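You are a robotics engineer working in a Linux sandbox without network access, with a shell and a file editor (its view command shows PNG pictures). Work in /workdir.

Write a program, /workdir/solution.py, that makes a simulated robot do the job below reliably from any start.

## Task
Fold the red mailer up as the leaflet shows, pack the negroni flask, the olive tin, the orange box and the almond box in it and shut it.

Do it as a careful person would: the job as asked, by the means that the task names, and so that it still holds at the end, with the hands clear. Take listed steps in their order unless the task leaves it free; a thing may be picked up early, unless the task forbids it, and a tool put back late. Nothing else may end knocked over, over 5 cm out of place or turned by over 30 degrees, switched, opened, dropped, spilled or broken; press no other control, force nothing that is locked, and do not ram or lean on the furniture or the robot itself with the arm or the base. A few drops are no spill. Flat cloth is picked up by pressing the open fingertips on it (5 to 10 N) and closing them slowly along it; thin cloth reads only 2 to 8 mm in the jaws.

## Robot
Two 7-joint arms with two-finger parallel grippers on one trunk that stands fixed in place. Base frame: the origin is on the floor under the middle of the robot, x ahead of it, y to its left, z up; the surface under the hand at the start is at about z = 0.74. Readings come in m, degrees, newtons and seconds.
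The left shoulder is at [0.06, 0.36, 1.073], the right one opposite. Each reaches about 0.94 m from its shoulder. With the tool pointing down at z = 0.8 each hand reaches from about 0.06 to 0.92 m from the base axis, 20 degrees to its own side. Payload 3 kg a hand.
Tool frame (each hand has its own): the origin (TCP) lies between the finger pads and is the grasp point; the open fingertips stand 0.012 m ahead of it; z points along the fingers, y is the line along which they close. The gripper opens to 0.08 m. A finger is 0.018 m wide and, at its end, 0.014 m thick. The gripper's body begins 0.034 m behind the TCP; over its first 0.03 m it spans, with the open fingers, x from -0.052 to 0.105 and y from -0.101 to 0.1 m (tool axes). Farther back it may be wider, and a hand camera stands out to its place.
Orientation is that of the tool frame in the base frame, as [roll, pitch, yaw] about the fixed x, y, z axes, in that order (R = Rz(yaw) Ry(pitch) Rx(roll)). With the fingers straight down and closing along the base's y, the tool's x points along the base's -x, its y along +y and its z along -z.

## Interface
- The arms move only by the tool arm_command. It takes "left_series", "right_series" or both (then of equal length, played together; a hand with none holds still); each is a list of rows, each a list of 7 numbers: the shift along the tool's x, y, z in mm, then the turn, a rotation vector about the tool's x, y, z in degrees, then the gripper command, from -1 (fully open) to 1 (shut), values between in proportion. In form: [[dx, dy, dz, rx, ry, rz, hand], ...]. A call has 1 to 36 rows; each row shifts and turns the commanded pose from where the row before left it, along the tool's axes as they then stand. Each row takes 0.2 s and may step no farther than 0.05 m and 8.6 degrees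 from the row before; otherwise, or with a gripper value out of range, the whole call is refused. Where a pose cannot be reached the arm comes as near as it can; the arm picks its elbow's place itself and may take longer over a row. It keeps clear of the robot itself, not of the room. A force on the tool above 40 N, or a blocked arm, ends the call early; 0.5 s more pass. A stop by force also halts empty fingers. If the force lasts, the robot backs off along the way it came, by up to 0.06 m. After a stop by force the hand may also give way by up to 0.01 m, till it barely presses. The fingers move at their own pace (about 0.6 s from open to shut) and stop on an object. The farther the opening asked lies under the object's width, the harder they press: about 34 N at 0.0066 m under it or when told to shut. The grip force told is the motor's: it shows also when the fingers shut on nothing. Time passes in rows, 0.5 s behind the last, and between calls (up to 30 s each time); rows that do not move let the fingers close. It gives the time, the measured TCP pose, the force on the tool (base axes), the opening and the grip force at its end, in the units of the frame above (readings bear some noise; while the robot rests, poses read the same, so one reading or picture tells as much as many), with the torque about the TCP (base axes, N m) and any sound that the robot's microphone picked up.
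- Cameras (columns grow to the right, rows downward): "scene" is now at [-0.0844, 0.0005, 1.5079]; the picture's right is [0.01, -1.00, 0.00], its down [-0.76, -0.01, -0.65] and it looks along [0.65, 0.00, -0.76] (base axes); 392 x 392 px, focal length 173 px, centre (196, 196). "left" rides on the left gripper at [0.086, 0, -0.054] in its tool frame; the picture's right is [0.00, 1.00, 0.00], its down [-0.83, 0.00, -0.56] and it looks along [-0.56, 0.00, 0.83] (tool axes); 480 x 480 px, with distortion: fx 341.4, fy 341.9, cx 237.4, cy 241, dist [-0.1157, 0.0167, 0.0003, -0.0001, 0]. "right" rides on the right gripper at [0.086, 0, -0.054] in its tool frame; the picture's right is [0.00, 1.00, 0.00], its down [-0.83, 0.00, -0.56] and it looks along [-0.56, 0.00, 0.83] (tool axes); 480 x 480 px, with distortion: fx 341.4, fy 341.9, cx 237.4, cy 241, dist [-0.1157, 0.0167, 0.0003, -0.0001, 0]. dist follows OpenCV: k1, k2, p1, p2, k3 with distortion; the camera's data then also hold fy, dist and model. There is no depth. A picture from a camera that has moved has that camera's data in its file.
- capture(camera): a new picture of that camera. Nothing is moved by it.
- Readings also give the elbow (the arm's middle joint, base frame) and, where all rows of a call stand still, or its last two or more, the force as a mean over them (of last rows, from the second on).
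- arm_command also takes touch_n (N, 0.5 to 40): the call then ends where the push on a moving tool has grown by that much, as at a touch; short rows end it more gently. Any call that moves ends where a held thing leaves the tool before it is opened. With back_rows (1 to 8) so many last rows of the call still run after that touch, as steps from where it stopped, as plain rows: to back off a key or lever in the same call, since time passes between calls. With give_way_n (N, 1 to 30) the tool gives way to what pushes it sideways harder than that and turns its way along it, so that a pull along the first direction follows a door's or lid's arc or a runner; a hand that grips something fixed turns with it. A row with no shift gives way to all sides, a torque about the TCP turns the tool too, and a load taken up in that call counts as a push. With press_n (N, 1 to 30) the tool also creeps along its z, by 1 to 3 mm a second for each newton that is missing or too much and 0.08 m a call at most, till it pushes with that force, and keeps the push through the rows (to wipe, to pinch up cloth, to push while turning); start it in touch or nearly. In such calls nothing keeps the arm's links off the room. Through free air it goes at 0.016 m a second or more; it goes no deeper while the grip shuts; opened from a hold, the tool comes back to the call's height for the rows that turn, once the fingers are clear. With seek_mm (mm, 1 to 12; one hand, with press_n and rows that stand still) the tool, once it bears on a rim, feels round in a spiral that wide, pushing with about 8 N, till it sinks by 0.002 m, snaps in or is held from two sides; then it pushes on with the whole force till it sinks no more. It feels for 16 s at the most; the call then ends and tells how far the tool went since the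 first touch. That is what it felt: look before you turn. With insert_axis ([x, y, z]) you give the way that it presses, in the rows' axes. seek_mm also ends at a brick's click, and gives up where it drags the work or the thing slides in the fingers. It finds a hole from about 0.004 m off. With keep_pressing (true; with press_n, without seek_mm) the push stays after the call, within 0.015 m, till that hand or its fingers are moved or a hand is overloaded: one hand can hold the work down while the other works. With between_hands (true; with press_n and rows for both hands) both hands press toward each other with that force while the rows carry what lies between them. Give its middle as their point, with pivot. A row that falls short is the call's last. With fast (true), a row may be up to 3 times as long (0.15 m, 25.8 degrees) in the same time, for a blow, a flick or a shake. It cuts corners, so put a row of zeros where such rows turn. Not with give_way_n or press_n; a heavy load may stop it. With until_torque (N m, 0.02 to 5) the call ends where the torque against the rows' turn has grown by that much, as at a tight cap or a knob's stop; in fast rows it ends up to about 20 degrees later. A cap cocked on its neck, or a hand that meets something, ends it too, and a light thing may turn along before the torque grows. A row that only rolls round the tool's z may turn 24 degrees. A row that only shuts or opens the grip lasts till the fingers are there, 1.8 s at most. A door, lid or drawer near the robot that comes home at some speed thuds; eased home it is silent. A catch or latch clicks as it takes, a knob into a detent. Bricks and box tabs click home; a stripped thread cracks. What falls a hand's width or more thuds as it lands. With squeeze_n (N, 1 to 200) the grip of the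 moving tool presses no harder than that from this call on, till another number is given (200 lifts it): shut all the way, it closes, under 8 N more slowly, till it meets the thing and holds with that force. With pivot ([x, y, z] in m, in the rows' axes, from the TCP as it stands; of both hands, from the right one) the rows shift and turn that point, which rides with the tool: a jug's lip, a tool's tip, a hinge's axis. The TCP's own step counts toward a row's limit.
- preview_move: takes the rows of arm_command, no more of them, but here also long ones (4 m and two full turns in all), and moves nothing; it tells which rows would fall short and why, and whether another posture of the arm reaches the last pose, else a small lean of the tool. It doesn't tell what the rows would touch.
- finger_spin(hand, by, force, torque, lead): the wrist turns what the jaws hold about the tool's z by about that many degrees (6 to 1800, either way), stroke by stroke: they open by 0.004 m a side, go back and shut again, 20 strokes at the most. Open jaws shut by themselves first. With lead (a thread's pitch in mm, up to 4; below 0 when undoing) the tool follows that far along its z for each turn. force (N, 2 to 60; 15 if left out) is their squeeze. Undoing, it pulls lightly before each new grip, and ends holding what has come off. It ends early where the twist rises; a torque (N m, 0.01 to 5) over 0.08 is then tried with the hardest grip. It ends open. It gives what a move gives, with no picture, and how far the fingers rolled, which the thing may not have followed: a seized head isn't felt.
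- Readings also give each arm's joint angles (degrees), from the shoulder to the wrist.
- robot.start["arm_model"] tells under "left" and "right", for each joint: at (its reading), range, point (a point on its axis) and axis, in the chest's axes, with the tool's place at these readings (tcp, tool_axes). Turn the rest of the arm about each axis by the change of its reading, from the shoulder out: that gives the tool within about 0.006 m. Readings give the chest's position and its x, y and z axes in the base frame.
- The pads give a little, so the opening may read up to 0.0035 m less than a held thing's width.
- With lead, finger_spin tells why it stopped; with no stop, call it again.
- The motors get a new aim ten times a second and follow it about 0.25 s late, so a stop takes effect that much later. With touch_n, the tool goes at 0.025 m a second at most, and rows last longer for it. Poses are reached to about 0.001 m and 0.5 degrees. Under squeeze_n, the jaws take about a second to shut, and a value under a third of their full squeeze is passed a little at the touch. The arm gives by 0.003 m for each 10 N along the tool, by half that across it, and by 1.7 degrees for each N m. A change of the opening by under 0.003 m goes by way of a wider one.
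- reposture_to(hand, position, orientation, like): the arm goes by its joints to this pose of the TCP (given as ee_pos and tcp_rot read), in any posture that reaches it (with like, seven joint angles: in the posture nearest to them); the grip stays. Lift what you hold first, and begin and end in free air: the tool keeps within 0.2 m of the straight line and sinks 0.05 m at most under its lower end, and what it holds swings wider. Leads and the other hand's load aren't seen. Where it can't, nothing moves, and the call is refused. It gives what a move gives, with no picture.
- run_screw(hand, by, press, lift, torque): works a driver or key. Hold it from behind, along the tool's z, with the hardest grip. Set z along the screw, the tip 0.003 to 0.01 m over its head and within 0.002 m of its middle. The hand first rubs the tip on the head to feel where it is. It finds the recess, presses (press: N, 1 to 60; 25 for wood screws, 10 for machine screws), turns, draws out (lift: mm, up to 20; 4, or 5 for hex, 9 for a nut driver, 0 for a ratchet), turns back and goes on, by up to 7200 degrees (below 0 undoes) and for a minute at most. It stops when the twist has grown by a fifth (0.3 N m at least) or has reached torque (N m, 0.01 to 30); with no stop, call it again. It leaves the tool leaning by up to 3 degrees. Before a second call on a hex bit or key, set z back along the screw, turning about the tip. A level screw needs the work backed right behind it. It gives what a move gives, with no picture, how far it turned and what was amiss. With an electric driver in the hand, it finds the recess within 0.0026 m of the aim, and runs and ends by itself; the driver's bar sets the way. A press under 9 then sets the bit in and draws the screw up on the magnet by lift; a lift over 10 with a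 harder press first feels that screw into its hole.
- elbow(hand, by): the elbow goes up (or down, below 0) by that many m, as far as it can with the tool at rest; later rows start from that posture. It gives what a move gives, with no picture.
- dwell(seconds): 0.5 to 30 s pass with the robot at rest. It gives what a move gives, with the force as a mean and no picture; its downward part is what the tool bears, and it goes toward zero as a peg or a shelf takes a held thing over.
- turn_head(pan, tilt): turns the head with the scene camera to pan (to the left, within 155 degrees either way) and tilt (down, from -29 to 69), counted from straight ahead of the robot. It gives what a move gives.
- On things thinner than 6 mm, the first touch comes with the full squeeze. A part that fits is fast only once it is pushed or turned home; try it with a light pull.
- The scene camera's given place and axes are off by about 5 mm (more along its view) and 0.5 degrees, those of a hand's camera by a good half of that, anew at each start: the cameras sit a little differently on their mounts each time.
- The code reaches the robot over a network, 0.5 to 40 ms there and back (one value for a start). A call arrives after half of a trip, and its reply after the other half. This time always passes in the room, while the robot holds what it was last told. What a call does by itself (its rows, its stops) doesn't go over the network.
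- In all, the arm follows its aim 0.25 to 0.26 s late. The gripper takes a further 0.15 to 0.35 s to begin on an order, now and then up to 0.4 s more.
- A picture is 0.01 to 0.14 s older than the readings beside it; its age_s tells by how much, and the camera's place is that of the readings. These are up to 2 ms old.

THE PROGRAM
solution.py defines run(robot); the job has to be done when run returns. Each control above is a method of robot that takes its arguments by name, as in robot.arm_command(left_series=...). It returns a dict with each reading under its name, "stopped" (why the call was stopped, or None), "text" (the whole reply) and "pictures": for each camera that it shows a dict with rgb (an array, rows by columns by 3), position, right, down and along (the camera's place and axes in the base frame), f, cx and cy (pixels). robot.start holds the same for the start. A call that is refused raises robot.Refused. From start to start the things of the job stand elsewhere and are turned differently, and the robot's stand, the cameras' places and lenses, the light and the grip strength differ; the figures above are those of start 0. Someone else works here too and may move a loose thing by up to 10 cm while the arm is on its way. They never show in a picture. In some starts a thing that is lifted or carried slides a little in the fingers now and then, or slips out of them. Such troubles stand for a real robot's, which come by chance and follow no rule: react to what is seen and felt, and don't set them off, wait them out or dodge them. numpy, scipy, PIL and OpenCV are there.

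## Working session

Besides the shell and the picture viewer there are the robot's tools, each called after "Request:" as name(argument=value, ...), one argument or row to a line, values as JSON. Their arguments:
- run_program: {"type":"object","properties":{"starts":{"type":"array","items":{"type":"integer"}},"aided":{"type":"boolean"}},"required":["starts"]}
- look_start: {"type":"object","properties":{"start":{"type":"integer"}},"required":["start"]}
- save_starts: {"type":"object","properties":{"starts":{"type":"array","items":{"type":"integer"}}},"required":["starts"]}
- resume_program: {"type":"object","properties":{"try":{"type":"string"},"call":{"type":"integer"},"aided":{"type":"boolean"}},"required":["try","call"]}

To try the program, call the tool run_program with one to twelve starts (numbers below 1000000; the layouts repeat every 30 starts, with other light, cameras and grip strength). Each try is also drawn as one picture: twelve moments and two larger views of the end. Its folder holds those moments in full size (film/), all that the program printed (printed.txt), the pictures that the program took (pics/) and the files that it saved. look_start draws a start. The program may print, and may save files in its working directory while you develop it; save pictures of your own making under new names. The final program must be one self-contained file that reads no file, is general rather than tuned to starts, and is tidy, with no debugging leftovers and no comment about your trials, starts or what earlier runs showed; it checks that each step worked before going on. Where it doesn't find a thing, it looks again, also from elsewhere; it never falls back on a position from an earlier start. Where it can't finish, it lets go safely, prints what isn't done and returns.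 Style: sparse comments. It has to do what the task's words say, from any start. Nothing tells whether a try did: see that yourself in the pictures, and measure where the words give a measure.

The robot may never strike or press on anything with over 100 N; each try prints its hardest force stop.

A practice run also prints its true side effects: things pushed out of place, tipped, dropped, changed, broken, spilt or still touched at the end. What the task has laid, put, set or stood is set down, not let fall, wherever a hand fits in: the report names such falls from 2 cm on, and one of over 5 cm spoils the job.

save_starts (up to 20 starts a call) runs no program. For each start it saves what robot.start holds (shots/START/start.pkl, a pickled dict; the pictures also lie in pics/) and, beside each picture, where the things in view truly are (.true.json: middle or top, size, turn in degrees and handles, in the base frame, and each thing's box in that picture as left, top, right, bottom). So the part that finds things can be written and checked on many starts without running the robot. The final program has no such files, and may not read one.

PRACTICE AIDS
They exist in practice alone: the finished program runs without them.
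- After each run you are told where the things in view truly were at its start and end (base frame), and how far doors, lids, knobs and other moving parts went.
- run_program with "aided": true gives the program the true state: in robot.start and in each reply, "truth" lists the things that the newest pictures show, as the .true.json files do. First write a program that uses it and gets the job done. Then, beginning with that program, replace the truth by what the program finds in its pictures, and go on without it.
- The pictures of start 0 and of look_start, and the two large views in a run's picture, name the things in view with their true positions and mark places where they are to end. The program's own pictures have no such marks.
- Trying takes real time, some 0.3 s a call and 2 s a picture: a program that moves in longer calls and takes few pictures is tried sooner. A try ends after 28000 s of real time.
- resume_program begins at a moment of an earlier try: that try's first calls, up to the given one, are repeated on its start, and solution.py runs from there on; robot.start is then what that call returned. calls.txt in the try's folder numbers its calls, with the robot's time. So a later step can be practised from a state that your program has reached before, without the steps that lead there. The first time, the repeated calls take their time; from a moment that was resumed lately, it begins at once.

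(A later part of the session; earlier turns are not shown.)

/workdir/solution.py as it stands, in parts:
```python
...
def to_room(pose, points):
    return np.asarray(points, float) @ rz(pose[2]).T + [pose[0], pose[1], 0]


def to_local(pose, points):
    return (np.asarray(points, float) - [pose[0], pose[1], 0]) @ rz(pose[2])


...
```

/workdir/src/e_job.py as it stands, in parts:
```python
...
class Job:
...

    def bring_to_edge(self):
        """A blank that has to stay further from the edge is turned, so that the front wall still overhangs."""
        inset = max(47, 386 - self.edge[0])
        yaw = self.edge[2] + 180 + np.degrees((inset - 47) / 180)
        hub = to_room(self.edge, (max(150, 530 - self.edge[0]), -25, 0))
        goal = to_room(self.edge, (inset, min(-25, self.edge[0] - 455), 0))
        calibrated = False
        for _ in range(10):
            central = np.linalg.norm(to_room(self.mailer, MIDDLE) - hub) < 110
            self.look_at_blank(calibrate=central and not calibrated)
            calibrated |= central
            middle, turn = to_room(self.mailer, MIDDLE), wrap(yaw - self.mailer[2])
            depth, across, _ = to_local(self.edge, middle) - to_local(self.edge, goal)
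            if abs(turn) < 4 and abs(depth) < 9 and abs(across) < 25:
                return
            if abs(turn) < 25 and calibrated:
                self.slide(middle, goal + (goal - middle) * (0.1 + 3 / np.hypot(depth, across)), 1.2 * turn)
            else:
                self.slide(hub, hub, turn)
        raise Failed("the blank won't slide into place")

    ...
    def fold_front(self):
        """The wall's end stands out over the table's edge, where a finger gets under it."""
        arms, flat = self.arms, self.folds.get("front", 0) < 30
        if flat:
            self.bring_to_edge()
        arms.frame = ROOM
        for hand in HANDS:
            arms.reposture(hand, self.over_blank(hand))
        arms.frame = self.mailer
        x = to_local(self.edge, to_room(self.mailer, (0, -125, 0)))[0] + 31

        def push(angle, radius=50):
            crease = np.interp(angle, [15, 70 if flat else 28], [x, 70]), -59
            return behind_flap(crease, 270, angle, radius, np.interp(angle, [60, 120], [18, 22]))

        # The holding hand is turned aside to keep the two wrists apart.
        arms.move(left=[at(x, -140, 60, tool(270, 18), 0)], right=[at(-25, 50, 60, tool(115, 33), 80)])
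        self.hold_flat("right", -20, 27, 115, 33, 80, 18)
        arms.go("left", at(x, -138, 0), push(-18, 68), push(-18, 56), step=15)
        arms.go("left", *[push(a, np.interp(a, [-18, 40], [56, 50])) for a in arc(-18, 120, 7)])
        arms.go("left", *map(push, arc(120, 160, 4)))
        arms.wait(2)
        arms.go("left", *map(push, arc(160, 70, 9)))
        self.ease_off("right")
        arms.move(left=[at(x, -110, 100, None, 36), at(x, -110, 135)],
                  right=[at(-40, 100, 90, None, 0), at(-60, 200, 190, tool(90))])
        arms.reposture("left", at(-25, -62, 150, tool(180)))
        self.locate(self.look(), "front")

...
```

Request:
run_program(
  starts=[255,172,241,149,166,257],
  aided=true,
)

```text
start 255: the program ran to its end; ended at 142 s after 98 calls; force stops 0; side effects: none; picture: runs/124_start255/film.png
truly, at the start (base frame, m): red mailer middle [0.494, -0.079, 0.741], turned -89.0 degrees; negroni flask middle [0.483, 0.219, 0.749], turned 116.0 degrees; red mailer inside top [0.498, -0.079, 0.743], turned -89.0 degrees; olive tin middle [0.688, 0.105, 0.749], turned -56.0 degrees; orange box middle [0.537, -0.531, 0.749], turned -124.0 degrees; almond box middle [0.507, -0.377, 0.75], turned 47.0 degrees; red mailer left wall top middle [0.491, 0.082, 0.741], turned to 0.0 degrees (shut 90.0, open 0.0); red mailer left outer wall middle [0.492, 0.049, 0.741], turned to -0.0 degrees (shut 90.0, open 0.0); red mailer left inner wall middle [0.491, 0.114, 0.741], turned to 0.0 degrees (shut 90.0, open 0.0); red mailer left front ear middle [0.405, 0.041, 0.741], turned to -0.0 degrees (shut 90.0, open 0.0); red mailer left back ear middle [0.579, 0.044, 0.741], turned to 0.0 degrees (shut 90.0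, open 0.0); red mailer right inner wall middle [0.498, -0.272, 0.741], turned to 0.0 degrees (shut 90.0, open 0.0); red mailer right wall top middle [0.497, -0.24, 0.741], turned to 0.0 degrees (shut 90.0, open 0.0); red mailer front wall middle [0.406, -0.08, 0.741], turned to 0.0 degrees (shut 90.0, open 0.0); red mailer back wall middle [0.583, -0.077, 0.741], turned to -0.0 degrees (shut 90.0, open 0.0); red mailer right outer wall middle [0.496, -0.207, 0.741], turned to -0.0 degrees (shut 90.0, open 0.0)
truly, at the end (base frame, m): red mailer middle [0.396, -0.075, 0.741], turned 179.0 degrees; negroni flask middle [0.535, 0.456, 0.749], turned 180.0 degrees; red mailer inside top [0.396, -0.079, 0.743], turned 179.0 degrees; olive tin middle [0.665, 0.455, 0.749], turned 0.0 degrees; orange box middle [0.537, -0.531, 0.749], turned -124.0 degrees; almond box middle [0.468, -0.457, 0.75], turned 0.0 degrees; red mailer front wall middle [0.397, -0.014, 0.771], turned to 86.0 degrees (shut 90.0, open 0.0); red mailer left front ear middle [0.515, -0.003, 0.769], turned to -30.8 degrees (shut 90.0, open 0.0); red mailer right front ear middle [0.28, 0.001, 0.769], turned to -29.8 degrees (shut 90.0, open 0.0); red mailer left outer wall middle [0.524, -0.077, 0.742], turned to 0.0 degrees (shut 90.0, open 0.0); red mailer left lid wing middle [0.501, -0.254, 0.742], turned to 0.2 degrees (shut 90.0, open 0.0); red mailer lid middle [0.393, -0.25, 0.742], turned to -0.0 degrees (shut 90.0, open 0.0); red mailer tuck flap middle [0.391, -0.334, 0.742], turned to 0.3 degrees (shut 90.0, open 0.0); red mailer left wall top middle [0.557, -0.078, 0.742], turned to 0.5 degrees (shut 90.0, open 0.0); red mailer back wall middle [0.394, -0.164, 0.742], turned to 0.0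 degrees (shut 90.0, open 0.0); red mailer right outer wall middle [0.268, -0.072, 0.741], turned to -0.4 degrees (shut 90.0, open 0.0)
truly, parts that move: red mailer left wall top turns from 90 (shut) to 0 (open) degrees: 0 at the start, 0 to 0.5 on the way, 0.5 at the end; red mailer left outer wall turns from 90 (shut) to 0 (open) degrees: -0 at the start, -0 to 0.2 on the way, 0 at the end; red mailer left inner wall turns from 90 (shut) to 0 (open) degrees: 0 at the start, 0 to 0 on the way, -0 at the end; red mailer left front ear turns from 90 (shut) to 0 (open) degrees: -0 at the start, -62.5 to 0.3 on the way, -30.8 at the end; red mailer left back ear turns from 90 (shut) to 0 (open) degrees: 0 at the start, 0 to 0.2 on the way, 0.2 at the end; red mailer right inner wall turns from 90 (shut) to 0 (open) degrees: 0 at the start, 0 to 0 on the way, -0 at the end; red mailer right wall top turns from 90 (shut) to 0 (open) degrees: 0 at the start, 0 to 0.4 on the way, 0.3 at the end; red mailer front wall turns from 90 (shut) to 0 (open) degrees: 0 at the start, 0 to 156.2 on the way, 86 at the end

start 172: the program ran to its end; ended at 211 s after 142 calls; force stops 1, the hardest at 40 N; side effects: none; picture: runs/124_start172/film.png
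truly, at the start (base frame, m): red mailer middle [0.557, -0.022, 0.741], turned -168.0 degrees; negroni flask middle [0.416, 0.326, 0.749], turned 128.0 degrees; red mailer inside top [0.558, -0.026, 0.743], turned -168.0 degrees; olive tin middle [0.64, 0.281, 0.749], turned -6.0 degrees; orange box middle [0.397, -0.212, 0.749], turned 54.0 degrees; almond box middle [0.386, -0.331, 0.75], turned 0.0 degrees; red mailer tuck flap middle [0.612, -0.275, 0.741], turned to -0.0 degrees (shut 90.0, open 0.0); red mailer lid middle [0.594, -0.194, 0.741], turned to -0.0 degrees (shut 90.0, open 0.0); red mailer right lid wing middle [0.488, -0.218, 0.741], turned to 0.0 degrees (shut 90.0, open 0.0); red mailer left lid wing middle [0.7, -0.172, 0.741], turned to 0.0 degrees (shut 90.0, open 0.0); red mailer back wall middle [0.576, -0.109, 0.741], turned to -0.0 degrees (shut 90.0, open 0.0); red mailer left front ear middle [0.657, 0.089, 0.741], turned to -0.0 degrees (shut 90.0, open 0.0); red mailer right back ear middle [0.457, -0.133, 0.741], turned to 0.0 degrees (shut 90.0, open 0.0); red mailer left back ear middle [0.694, -0.082, 0.741], turned to 0.0 degrees (shut 90.0, open 0.0); red mailer front wall middle [0.538, 0.064, 0.741], turned to 0.0 degrees (shut 90.0, open 0.0); red mailer left outer wall middle [0.682, 0.005, 0.741], turned to -0.0 degrees (shut 90.0, open 0.0)
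truly, at the end (base frame, m): red mailer middle [0.38, -0.086, 0.742], turned -176.0 degrees; negroni flask middle [0.546, 0.455, 0.749], turned 180.0 degrees; red mailer inside top [0.38, -0.09, 0.743], turned -176.0 degrees; olive tin middle [0.413, 0.455, 0.749], turned 0.0 degrees; almond box middle [0.539, -0.454, 0.75], turned 0.0 degrees; red mailer front wall middle [0.375, -0.024, 0.771], turned to 84.9 degrees (shut 90.0, open 0.0); red mailer left front ear middle [0.492, -0.004, 0.769], turned to -26.9 degrees (shut 90.0, open 0.0); red mailer right front ear middle [0.256, -0.022, 0.769], turned to -26.9 degrees (shut 90.0, open 0.0); red mailer left outer wall middle [0.507, -0.076, 0.742], turned to 0.0 degrees (shut 90.0, open 0.0); red mailer left lid wing middle [0.501, -0.254, 0.742], turned to 0.7 degrees (shut 90.0, open 0.0); red mailer lid middle [0.393, -0.261, 0.742], turned to 0.3 degrees (shut 90.0, open 0.0); red mailer tuck flap middle [0.399, -0.344, 0.743], turned to 0.7 degrees (shut 90.0, open 0.0); red mailer left wall top middle [0.54, -0.074, 0.742], turned to -0.0 degrees (shut 90.0, open 0.0); red mailer back wall middle [0.386, -0.174, 0.741], turned to 0.0 degrees (shut 90.0, open 0.0); red mailer right outer wall middle [0.252, -0.096, 0.742], turned to 0.2 degrees (shut 90.0, open 0.0); red mailer left back ear middle [0.507, -0.164, 0.742], turned to 0.6 degrees (shut 90.0, open 0.0)
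truly, parts that move: red mailer tuck flap turns from 90 (shut) to 0 (open) degrees: -0 at the start, -0 to 0.7 on the way, 0.7 at the end; red mailer lid turns from 90 (shut) to 0 (open) degrees: -0 at the start, -0 to 1.1 on the way, 0.3 at the end; red mailer right lid wing turns from 90 (shut) to 0 (open) degrees: 0 at the start, 0 to 0.5 on the way, 0.5 at the end; red mailer left lid wing turns from 90 (shut) to 0 (open) degrees: 0 at the start, 0 to 0.7 on the way, 0.7 at the end; red mailer back wall turns from 90 (shut) to 0 (open) degrees: -0 at the start, -1.7 to 1.9 on the way, 0 at the end; red mailer left front ear turns from 90 (shut) to 0 (open) degrees: -0 at the start, -57.1 to 0.1 on the way, -26.9 at the end; red mailer right back ear turns from 90 (shut) to 0 (open) degrees: 0 at the start, 0 to 0.3 on the way, 0.3 at the end; red mailer left back ear turns from 90 (shut) to 0 (open) degrees: 0 at the start, 0 to 0.7 on the way, 0.6 at the end
Trouble: stopped in row 10 (right hand): the force on the tool passed its limit at 40 N (the readings are from after the stop); the commanded pose is now the measured one

start 241: the program ran to its end; ended at 165 s after 118 calls; force stops 0; side effects: none; picture: runs/124_start241/film.png
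truly, at the start (base frame, m): red mailer middle [0.524, 0.119, 0.741], turned -124.0 degrees; negroni flask middle [0.482, 0.385, 0.749], turned 120.0 degrees; red mailer inside top [0.527, 0.117, 0.743], turned -124.0 degrees; olive tin middle [0.627, 0.371, 0.749], turned 56.0 degrees; orange box middle [0.628, -0.357, 0.749], turned -168.0 degrees; almond box middle [0.502, -0.233, 0.75], turned 27.0 degrees; red mailer left front ear middle [0.518, 0.268, 0.741], turned to -0.0 degrees (shut 90.0, open 0.0); red mailer left outer wall middle [0.595, 0.226, 0.741], turned to -0.0 degrees (shut 90.0, open 0.0); red mailer left wall top middle [0.613, 0.253, 0.741], turned to 0.0 degrees (shut 90.0, open 0.0); red mailer left inner wall middle [0.631, 0.28, 0.741], turned to 0.0 degrees (shut 90.0, open 0.0); red mailer front wall middle [0.45, 0.168, 0.741], turned to 0.0 degrees (shut 90.0, open 0.0); red mailer right lid wing middle [0.61, -0.069, 0.741], turned to 0.0 degrees (shut 90.0, open 0.0); red mailer right back ear middle [0.529, -0.03, 0.741], turned to 0.0 degrees (shut 90.0, open 0.0); red mailer right inner wall middle [0.416, -0.041, 0.741], turned to 0.0 degrees (shut 90.0, open 0.0); red mailer left back ear middle [0.663, 0.171, 0.741], turned to 0.0 degrees (shut 90.0, open 0.0); red mailer right wall top middle [0.434, -0.014, 0.741], turned to 0.0 degrees (shut 90.0, open 0.0)
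truly, at the end (base frame, m): red mailer middle [0.389, -0.084, 0.742], turned -176.0 degrees; negroni flask middle [0.542, 0.455, 0.749], turned -180.0 degrees; red mailer inside top [0.389, -0.088, 0.743], turned -176.0 degrees; olive tin middle [0.671, 0.455, 0.749], turned 0.0 degrees; orange box middle [0.543, -0.457, 0.749], turned 180.0 degrees; almond box middle [0.424, -0.456, 0.75], turned 0.0 degrees; red mailer front wall middle [0.385, -0.023, 0.771], turned to 86.1 degrees (shut 90.0, open 0.0); red mailer left front ear middle [0.501, -0.002, 0.769], turned to -31.4 degrees (shut 90.0, open 0.0); red mailer right front ear middle [0.266, -0.018, 0.769], turned to -30.1 degrees (shut 90.0, open 0.0); red mailer left outer wall middle [0.516, -0.076, 0.742], turned to 0.0 degrees (shut 90.0, open 0.0); red mailer left lid wing middle [0.508, -0.253, 0.742], turned to 0.3 degrees (shut 90.0, open 0.0); red mailer lid middle [0.4, -0.259, 0.742], turned to -0.0 degrees (shut 90.0, open 0.0); red mailer tuck flap middle [0.405, -0.342, 0.742], turned to 0.3 degrees (shut 90.0, open 0.0); red mailer back wall middle [0.394, -0.173, 0.742], turned to 0.0 degrees (shut 90.0, open 0.0); red mailer left wall top middle [0.549, -0.074, 0.742], turned to -0.0 degrees (shut 90.0, open 0.0); red mailer right outer wall middle [0.261, -0.092, 0.741], turned to -0.5 degrees (shut 90.0, open 0.0)
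truly, parts that move: red mailer left front ear turns from 90 (shut) to 0 (open) degrees: -0 at the start, -63.1 to 0.2 on the way, -31.4 at the end; red mailer left outer wall turns from 90 (shut) to 0 (open) degrees: -0 at the start, -0 to 0.2 on the way, 0 at the end; red mailer left wall top turns from 90 (shut) to 0 (open) degrees: 0 at the start, 0 to 0 on the way, -0 at the end; red mailer left inner wall turns from 90 (shut) to 0 (open) degrees: 0 at the start, 0 to 0 on the way, -0 at the end; red mailer front wall turns from 90 (shut) to 0 (open) degrees: 0 at the start, 0 to 156.4 on the way, 86.1 at the end; red mailer right lid wing turns from 90 (shut) to 0 (open) degrees: 0 at the start, 0 to 0.4 on the way, 0.4 at the end; red mailer right back ear turns from 90 (shut) to 0 (open) degrees: 0 at the start, 0 to 0.1 on the way, 0.1 at the end; red mailer right inner wall turns from 90 (shut) to 0 (open) degrees: 0 at the start, 0 to 0 on the way, 0 at the end

start 149: the program ran to its end; ended at 168 s after 112 calls; force stops 0; side effects: none; picture: runs/124_start149/film.png
truly, at the start (base frame, m): red mailer middle [0.465, 0.074, 0.741], turned -83.0 degrees; negroni flask middle [0.449, 0.361, 0.749], turned -1.0 degrees; red mailer inside top [0.469, 0.074, 0.743], turned -83.0 degrees; olive tin middle [0.66, 0.369, 0.749], turned 124.0 degrees; orange box middle [0.75, -0.156, 0.749], turned 153.0 degrees; almond box middle [0.497, -0.37, 0.75], turned 150.0 degrees; red mailer left back ear middle [0.536, 0.205, 0.741], turned to 0.0 degrees (shut 90.0, open 0.0); red mailer left inner wall middle [0.44, 0.265, 0.741], turned to 0.0 degrees (shut 90.0, open 0.0); red mailer right inner wall middle [0.49, -0.118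, 0.741], turned to 0.0 degrees (shut 90.0, open 0.0); red mailer left wall top middle [0.444, 0.233, 0.741], turned to 0.0 degrees (shut 90.0, open 0.0); red mailer left lid wing middle [0.626, 0.204, 0.741], turned to 0.0 degrees (shut 90.0, open 0.0); red mailer right wall top middle [0.486, -0.086, 0.741], turned to 0.0 degrees (shut 90.0, open 0.0); red mailer left outer wall middle [0.448, 0.201, 0.741], turned to -0.0 degrees (shut 90.0, open 0.0); red mailer right back ear middle [0.567, -0.035, 0.741], turned to 0.0 degrees (shut 90.0, open 0.0); red mailer right outer wall middle [0.481, -0.053, 0.741], turned to -0.0 degrees (shut 90.0, open 0.0); red mailer right lid wing middle [0.654, -0.011, 0.741], turned to 0.0 degrees (shut 90.0, open 0.0)
truly, at the end (base frame, m): red mailer middle [0.39, -0.08, 0.741], turned -176.0 degrees; negroni flask middle [0.43, 0.456, 0.749], turned 0.0 degrees; red mailer inside top [0.39, -0.084, 0.743], turned -176.0 degrees; olive tin middle [0.546, 0.455, 0.749], turned -179.0 degrees; orange box middle [0.42, -0.455, 0.749], turned -179.0 degrees; almond box middle [0.541, -0.455, 0.75], turned 179.0 degrees; red mailer front wall middle [0.385, -0.019, 0.771], turned to 86.0 degrees (shut 90.0, open 0.0); red mailer left front ear middle [0.502, 0.003, 0.769], turned to -30.5 degrees (shut 90.0, open 0.0); red mailer right front ear middle [0.267, -0.014, 0.769], turned to -30.1 degrees (shut 90.0, open 0.0); red mailer left outer wall middle [0.517, -0.07, 0.742], turned to 0.0 degrees (shut 90.0, open 0.0); red mailer left lid wing middle [0.511, -0.248, 0.742], turned to 0.2 degrees (shut 90.0, open 0.0); red mailer lid middle [0.402, -0.255, 0.742], turned to -0.0 degrees (shut 90.0, open 0.0); red mailer tuck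 flap middle [0.408, -0.338, 0.742], turned to 0.2 degrees (shut 90.0, open 0.0); red mailer left wall top middle [0.55, -0.068, 0.742], turned to 0.4 degrees (shut 90.0, open 0.0); red mailer back wall middle [0.396, -0.168, 0.741], turned to 0.0 degrees (shut 90.0, open 0.0); red mailer right outer wall middle [0.262, -0.089, 0.741], turned to -0.5 degrees (shut 90.0, open 0.0)
truly, parts that move: red mailer left back ear turns from 90 (shut) to 0 (open) degrees: 0 at the start, 0 to 0.2 on the way, 0.2 at the end; red mailer left inner wall turns from 90 (shut) to 0 (open) degrees: 0 at the start, 0 to 0 on the way, -0 at the end; red mailer right inner wall turns from 90 (shut) to 0 (open) degrees: 0 at the start, 0 to 0 on the way, -0 at the end; red mailer left wall top turns from 90 (shut) to 0 (open) degrees: 0 at the start, 0 to 0.4 on the way, 0.4 at the end; red mailer left lid wing turns from 90 (shut) to 0 (open) degrees: 0 at the start, 0 to 0.2 on the way, 0.2 at the end; red mailer right wall top turns from 90 (shut) to 0 (open) degrees: 0 at the start, 0 to 0.5 on the way, 0.4 at the end; red mailer left outer wall turns from 90 (shut) to 0 (open) degrees: -0 at the start, -0 to 0.2 on the way, 0 at the end; red mailer right back ear turns from 90 (shut) to 0 (open) degrees: 0 at the start, 0 to 0.1 on the way, 0.1 at the end

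start 166: the program ran to its end; ended at 144 s after 99 calls; force stops 0; side effects: none; picture: runs/124_start166/film.png
truly, at the start (base frame, m): red mailer middle [0.484, -0.067, 0.741], turned -89.0 degrees; negroni flask middle [0.538, 0.268, 0.749], turned 165.0 degrees; red mailer inside top [0.488, -0.067, 0.743], turned -89.0 degrees; olive tin middle [0.625, 0.176, 0.749], turned -91.0 degrees; orange box middle [0.506, -0.338, 0.749], turned -160.0 degrees; almond box middle [0.475, -0.489, 0.75], turned -18.0 degrees; red mailer right inner wall middle [0.486, -0.26, 0.741], turned to 0.0 degrees (shut 90.0, open 0.0); red mailer right wall top middle [0.486, -0.227, 0.741], turned to 0.0 degrees (shut 90.0, open 0.0); red mailer right outer wall middle [0.486, -0.195, 0.741], turned to -0.0 degrees (shut 90.0, open 0.0); red mailer right back ear middle [0.573, -0.187, 0.741], turned to 0.0 degrees (shut 90.0, open 0.0); red mailer left inner wall middle [0.483, 0.127, 0.741], turned to 0.0 degrees (shut 90.0, open 0.0); red mailer right front ear middle [0.398, -0.188, 0.741], turned to -0.0 degrees (shut 90.0, open 0.0); red mailer left wall top middle [0.483, 0.094, 0.741], turned to 0.0 degrees (shut 90.0, open 0.0); red mailer right lid wing middle [0.662, -0.174, 0.741], turned to 0.0 degrees (shut 90.0, open 0.0); red mailer left outer wall middle [0.483, 0.061, 0.741], turned to -0.0 degrees (shut 90.0, open 0.0); red mailer left back ear middle [0.57, 0.055, 0.741], turned to 0.0 degrees (shut 90.0, open 0.0)
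truly, at the end (base frame, m): red mailer middle [0.389, -0.083, 0.741], turned -177.0 degrees; negroni flask middle [0.542, 0.455, 0.749], turned -180.0 degrees; red mailer inside top [0.389, -0.087, 0.743], turned -177.0 degrees; olive tin middle [0.408, 0.456, 0.749], turned -1.0 degrees; orange box middle [0.596, -0.455, 0.749], turned -180.0 degrees; almond box middle [0.475, -0.489, 0.75], turned -18.0 degrees; red mailer front wall middle [0.386, -0.021, 0.771], turned to 84.9 degrees (shut 90.0, open 0.0); red mailer left front ear middle [0.504, -0.004, 0.769], turned to -26.6 degrees (shut 90.0, open 0.0); red mailer right front ear middle [0.268, -0.016, 0.769], turned to -26.6 degrees (shut 90.0, open 0.0); red mailer left outer wall middle [0.517, -0.077, 0.742], turned to 0.0 degrees (shut 90.0, open 0.0); red mailer left lid wing middle [0.506, -0.254, 0.742], turned to 0.3 degrees (shut 90.0, open 0.0); red mailer lid middle [0.398, -0.258, 0.742], turned to -0.0 degrees (shut 90.0, open 0.0); red mailer tuck flap middle [0.402, -0.341, 0.742], turned to 0.3 degrees (shut 90.0, open 0.0); red mailer left wall top middle [0.55, -0.075, 0.742], turned to 0.5 degrees (shut 90.0, open 0.0); red mailer back wall middle [0.394, -0.171, 0.742], turned to 0.0 degrees (shut 90.0, open 0.0); red mailer right outer wall middle [0.261, -0.089, 0.741], turned to -0.5 degrees (shut 90.0, open 0.0)
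truly, parts that move: red mailer right inner wall turns from 90 (shut) to 0 (open) degrees: 0 at the start, 0 to 0 on the way, -0 at the end; red mailer right wall top turns from 90 (shut) to 0 (open) degrees: 0 at the start, 0 to 0.4 on the way, 0.4 at the end; red mailer right outer wall turns from 90 (shut) to 0 (open) degrees: -0 at the start, -0.5 to 0.1 on the way, -0.5 at the end; red mailer right back ear turns from 90 (shut) to 0 (open) degrees: 0 at the start, 0 to 0.1 on the way, 0.1 at the end; red mailer left inner wall turns from 90 (shut) to 0 (open) degrees: 0 at the start, 0 to 0 on the way, 0 at the end; red mailer right front ear turns from 90 (shut) to 0 (open) degrees: -0 at the start, -56.5 to 0.1 on the way, -26.6 at the end; red mailer left wall top turns from 90 (shut) to 0 (open) degrees: 0 at the start, 0 to 0.5 on the way, 0.5 at the end; red mailer right lid wing turns from 90 (shut) to 0 (open) degrees: 0 at the start, 0 to 0.4 on the way, 0.4 at the end

start 257: the program ran to its end; ended at 145 s after 95 calls; force stops 0; side effects: none; picture: runs/124_start257/film.png
truly, at the start (base frame, m): red mailer middle [0.614, -0.158, 0.741], turned -89.0 degrees; negroni flask middle [0.583, 0.148, 0.749], turned 19.0 degrees; red mailer inside top [0.618, -0.158, 0.743], turned -89.0 degrees; olive tin middle [0.763, 0.081, 0.749], turned 68.0 degrees; orange box middle [0.796, -0.448, 0.749], turned -156.0 degrees; almond box middle [0.692, -0.44, 0.75], turned 15.0 degrees; red mailer right inner wall middle [0.618, -0.351, 0.741], turned to 0.0 degrees (shut 90.0, open 0.0); red mailer right front ear middle [0.53, -0.281, 0.741], turned to -0.0 degrees (shut 90.0, open 0.0); red mailer right wall top middle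 [0.618, -0.319, 0.741], turned to 0.0 degrees (shut 90.0, open 0.0); red mailer right outer wall middle [0.617, -0.286, 0.741], turned to -0.0 degrees (shut 90.0, open 0.0); red mailer left inner wall middle [0.61, 0.035, 0.741], turned to 0.0 degrees (shut 90.0, open 0.0); red mailer right back ear middle [0.704, -0.277, 0.741], turned to 0.0 degrees (shut 90.0, open 0.0); red mailer left wall top middle [0.611, 0.003, 0.741], turned to 0.0 degrees (shut 90.0, open 0.0); red mailer left front ear middle [0.525, -0.039, 0.741], turned to -0.0 degrees (shut 90.0, open 0.0); red mailer front wall middle [0.526, -0.16, 0.741], turned to 0.0 degrees (shut 90.0, open 0.0); red mailer left outer wall middle [0.612, -0.03, 0.741], turned to -0.0 degrees (shut 90.0, open 0.0)
truly, at the end (base frame, m): red mailer middle [0.528, 0.025, 0.742], turned -178.0 degrees; negroni flask middle [0.552, 0.454, 0.749], turned 0.0 degrees; red mailer inside top [0.529, 0.021, 0.743], turned -178.0 degrees; olive tin middle [0.687, 0.454, 0.749], turned -180.0 degrees; orange box middle [0.796, -0.448, 0.749], turned -156.0 degrees; almond box middle [0.692, -0.44, 0.75], turned 15.0 degrees; red mailer front wall middle [0.526, 0.085, 0.771], turned to 86.3 degrees (shut 90.0, open 0.0); red mailer left front ear middle [0.643, 0.104, 0.769], turned to -31.8 degrees (shut 90.0, open 0.0); red mailer right front ear middle [0.408, 0.094, 0.769], turned to -30.4 degrees (shut 90.0, open 0.0); red mailer left outer wall middle [0.656, 0.03, 0.742], turned to 0.0 degrees (shut 90.0, open 0.0); red mailer left lid wing middle [0.644, -0.148, 0.742], turned to 0.1 degrees (shut 90.0, open 0.0); red mailer lid middle [0.535, -0.151, 0.742], turned to -0.0 degrees (shut 90.0, open 0.0); red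 mailer tuck flap middle [0.538, -0.234, 0.742], turned to 0.3 degrees (shut 90.0, open 0.0); red mailer left wall top middle [0.689, 0.031, 0.742], turned to 0.4 degrees (shut 90.0, open 0.0); red mailer back wall middle [0.532, -0.064, 0.742], turned to 0.0 degrees (shut 90.0, open 0.0); red mailer right outer wall middle [0.4, 0.02, 0.741], turned to -0.6 degrees (shut 90.0, open 0.0)
truly, parts that move: red mailer right inner wall turns from 90 (shut) to 0 (open) degrees: 0 at the start, 0 to 0 on the way, -0 at the end; red mailer right front ear turns from 90 (shut) to 0 (open) degrees: -0 at the start, -60.4 to 0.1 on the way, -30.4 at the end; red mailer right wall top turns from 90 (shut) to 0 (open) degrees: 0 at the start, 0 to 0.4 on the way, 0.4 at the end; red mailer right outer wall turns from 90 (shut) to 0 (open) degrees: -0 at the start, -0.6 to -0 on the way, -0.6 at the end; red mailer left inner wall turns from 90 (shut) to 0 (open) degrees: 0 at the start, 0 to 0 on the way, -0 at the end; red mailer right back ear turns from 90 (shut) to 0 (open) degrees: 0 at the start, 0 to 0.1 on the way, 0.1 at the end; red mailer left wall top turns from 90 (shut) to 0 (open) degrees: 0 at the start, 0 to 0.4 on the way, 0.4 at the end; red mailer left front ear turns from 90 (shut) to 0 (open) degrees: -0 at the start, -63.7 to 0.1 on the way, -31.8 at the end
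```

```bash
cd /workdir; for d in runs/124*; do echo $d; grep "^[0-9]* fold_front\|LOC [0-9]* front\|==\ LET\|reach" $d/trace.txt | grep "fw=\|LOC\|-1[34][0-9] [56]\|LET\|reach" | cut -c1-200; done; cp dev/final_122.py solution.py
```

```text
runs/124_start149
97 fold_front:1114 L[80 -140 59]F[0 0 1]w0 R[-26 50 60]F[0 0 0]w80 box[0 -1 1]+0t0 
103 fold_front:1117 L[70 -45 43]F[-1 -3 3]w0 R[-23 28 8]F[1 4 19]w80 box[-3 1 0]+0t0 fw=118 
104 fold_front:1118 L[70 -24 23]F[3 -9 17]w0 R[-23 28 8]F[1 4 18]w80 box[-3 1 0]+0t0 fw=151 lfe=-40 rfe=-40 
105 fold_front:1119 L[70 -22 20]F[1 -3 9]w0 R[-23 28 8]F[1 5 18]w80 box[-3 1 0]+0t0 fw=156 lfe=-62 rfe=-61 
106 fold_front:1120 L[70 -86 46]F[-1 0 0]w0 R[-23 28 8]F[1 5 18]w80 box[-3 1 0]+0t0 fw=86 lfe=-30 rfe=-30 
 LOC 112 front [65, 66, 87] n=2 err[-0. -0.3]-0.2 f=89 lfe=-29 rfe=-31
runs/124_start166
84 fold_front:1114 L[85 -139 60]F[0 0 0]w0 R[-27 49 61]F[-1 1 0]w80 box[0 -1 1]-1t0 
90 fold_front:1117 L[71 -44 44]F[0 -3 2]w0 R[-22 29 8]F[-1 3 16]w80 box[-2 1 0]+0t0 fw=117 
91 fold_front:1118 L[71 -23 25]F[3 -10 18]w0 R[-22 29 8]F[-1 3 16]w80 box[-2 1 0]+0t0 fw=150 lfe=-34 rfe=-34 
92 fold_front:1119 L[71 -21 21]F[0 -3 8]w0 R[-22 29 8]F[-1 3 17]w80 box[-2 1 0]+0t0 fw=154 lfe=-56 rfe=-56 
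93 fold_front:1120 L[71 -86 47]F[1 0 0]w0 R[-22 29 8]F[-1 3 17]w80 box[-2 1 0]+0t0 fw=85 lfe=-27 rfe=-27 
 LOC 99 front [64, 65, 83] n=2 err[0. -0.8]+0.0 f=87 lfe=-26 rfe=-28
runs/124_start172
81 fold_front:1114 L[93 -140 60]F[-1 -1 0]w0 R[-23 51 62]F[0 0 0]w80 box[-1 1 1]-1t0 
86 fold_front:1117 L[85 -111 25]F[2 -2 -1]w0 R[-26 29 9]F[0 1 4]w80 box[-6 7 3]+1t2 fw=24 STOP stopped in row 10 (right hand): the force on the tool passed its limit at 40 N (the readin
== LET GO Failed('stopped in row 10 (right hand): the force on the tool passed its limit at 40 N (the readings are from after the stop); the commanded pose is now the measured one')
 LOC 99 front [81, 81, 62] n=2 err[-0.6 0.5]+0.3 f=14 lfe=-0 rfe=2
127 fold_front:1114 L[74 -139 59]F[0 1 -1]w0 R[-25 51 60]F[1 1 1]w80 box[0 1 1]-0t0 
133 fold_front:1117 L[70 -44 44]F[0 -4 0]w0 R[-22 28 8]F[1 2 16]w80 box[-1 2 0]-0t0 fw=117 
134 fold_front:1118 L[69 -22 25]F[1 -9 18]w0 R[-22 28 8]F[2 3 19]w80 box[-2 2 0]-0t0 fw=149 lfe=-34 rfe=-34 
135 fold_front:1119 L[70 -20 21]F[0 -1 9]w0 R[-22 28 8]F[2 5 18]w80 box[-2 2 0]-0t0 fw=155 lfe=-57 rfe=-57 
136 fold_front:1120 L[71 -86 45]F[-1 -1 0]w0 R[-22 28 8]F[1 3 17]w80 box[-2 2 0]-0t0 fw=85 lfe=-27 rfe=-27 
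 LOC 142 front [61, 82, 83] n=2 err[-0.9 0.2]-0.6 f=88 lfe=-32 rfe=-28
runs/124_start241
103 fold_front:1114 L[79 -141 60]F[0 0 0]w0 R[-24 49 60]F[1 1 0]w80 box[-3 0 1]+0t0 
109 fold_front:1117 L[69 -44 42]F[-2 -2 2]w0 R[-23 28 8]F[-3 4 16]w80 box[-4 1 0]+0t0 fw=118 
110 fold_front:1118 L[69 -24 23]F[3 -11 18]w0 R[-23 28 8]F[-3 4 15]w80 box[-4 1 0]+0t0 fw=152 lfe=-42 rfe=-42 
111 fold_front:1119 L[69 -22 19]F[2 -5 11]w0 R[-22 28 8]F[-3 3 15]w80 box[-4 1 0]+0t0 fw=156 lfe=-63 rfe=-60 
112 fold_front:1120 L[68 -86 46]F[1 1 0]w0 R[-22 28 8]F[-2 4 16]w80 box[-4 1 0]+0t0 fw=86 lfe=-31 rfe=-30 
 LOC 118 front [62, 64, 84] n=2 err[-1.6 -0.9]+0.2 f=89 lfe=-30 rfe=-30
runs/124_start255
84 fold_front:1114 L[98 -139 59]F[1 0 0]w0 R[-26 51 63]F[0 0 0]w80 box[0 0 1]+0t0 
89 fold_front:1117 L[69 -44 43]F[-2 -3 2]w0 R[-22 28 8]F[-3 4 15]w80 box[-3 2 0]+0t0 fw=117 
90 fold_front:1118 L[69 -23 23]F[4 -11 18]w0 R[-22 28 8]F[-3 5 16]w80 box[-2 2 0]+0t0 fw=151 lfe=-39 rfe=-39 
91 fold_front:1119 L[69 -21 19]F[1 -5 11]w0 R[-22 28 8]F[-3 4 16]w80 box[-2 2 0]+0t0 fw=156 lfe=-62 rfe=-60 
92 fold_front:1120 L[69 -86 44]F[0 -1 0]w0 R[-22 28 8]F[-3 5 16]w80 box[-2 2 0]+0t0 fw=86 lfe=-31 rfe=-30 
 LOC 98 front [64, 64, 77] n=2 err[0. 0.2]-0.0 f=89 lfe=-30 rfe=-31
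runs/124_start257
79 fold_front:1114 L[72 -142 61]F[1 0 0]w0 R[-24 49 59]F[0 -1 0]w80 box[-1 0 0]+0t0 
86 fold_front:1117 L[71 -42 41]F[-1 -4 1]w0 R[-21 28 8]F[1 4 16]w80 box[-2 1 0]+0t0 fw=120 
87 fold_front:1118 L[70 -22 23]F[5 -12 17]w0 R[-21 28 8]F[-1 4 15]w80 box[-2 2 0]+0t0 fw=152 lfe=-42 rfe=-42 
88 fold_front:1119 L[70 -20 19]F[1 -6 10]w0 R[-21 28 8]F[1 5 15]w80 box[-2 2 0]+0t0 fw=157 lfe=-64 rfe=-60 
89 fold_front:1120 L[70 -84 44]F[-1 0 0]w0 R[-21 28 8]F[0 4 16]w80 box[-2 2 0]+0t0 fw=86 lfe=-32 rfe=-30 
 LOC 95 front [73, 75, 89] n=2 err[-0.5 -0.8]-0.4 f=90 lfe=-31 rfe=-33grep: warning: stray \ before white space
grep: warning: stray \ before white space
grep: warning: stray \ before white space
grep: warning: stray \ before white space
grep: warning: stray \ before white space
grep: warning: stray \ before white space
```

```bash
cd /workdir; python3 - <<'E'
p='src/e_job.py'; s=open(p).read()
s=s.replace('''    def bring_to_edge(self):''','''    def clear_of_table(self):
        """The X at which the shut fingers pass the table's edge to get under the front wall."""
        return to_local(self.edge, to_room(self.mailer, (0, -125, 0)))[0] + 31

    def bring_to_edge(self):''')
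s=s.replace("and abs(across) < 25:","and abs(across) < 25 and self.clear_of_table() < 90:")
s=s.replace("        x = to_local(self.edge, to_room(self.mailer, (0, -125, 0)))[0] + 31\n","        x = self.clear_of_table()\n")
open(p,'w').write(s)
E
diff -r src src_122; dev/b final; cp solution.py dev/final_125.py; cp -r src src_125; python3 -c "exec(open('solution.py').read())"; awk 'length>120' solution.py
```

```text
diff -r src/e_job.py src_122/e_job.py
414,417d413
<     def clear_of_table(self):
<         """The X at which the shut fingers pass the table's edge to get under the front wall."""
<         return to_local(self.edge, to_room(self.mailer, (0, -125, 0)))[0] + 31
< 
419,421c415
<         """A blank that has to stay further from the edge is turned, so that the front wall still overhangs."""
<         inset = max(47, 386 - self.edge[0])
<         yaw = self.edge[2] + 180 + np.degrees((inset - 47) / 180)
---
>         yaw = self.edge[2] + 180
423c417
<         goal = to_room(self.edge, (inset, min(-25, self.edge[0] - 455), 0))
---
>         goal = to_room(self.edge, (max(47, 386 - self.edge[0]), min(-25, self.edge[0] - 455), 0))
431c425
<             if abs(turn) < 4 and abs(depth) < 9 and abs(across) < 25 and self.clear_of_table() < 90:
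---
>             if abs(turn) < 4 and abs(depth) < 9 and abs(across) < 25:
462c456
<         x = self.clear_of_table()
---
>         x = to_local(self.edge, to_room(self.mailer, (0, -125, 0)))[0] + 31
469,470c463,464
<         arms.move(left=[at(x, -140, 60, tool(270, 18), 0)], right=[at(-25, 50, 60, tool(115, 33), 80)])
<         self.hold_flat("right", -20, 27, 115, 33, 80, 18)
---
>         arms.move(left=[at(x, -140, 60, tool(270, 18), 0)], right=[at(-25, 45, 60, tool(115, 33), 80)])
>         self.hold_flat("right", -20, 22, 115, 33, 80, 18)
```

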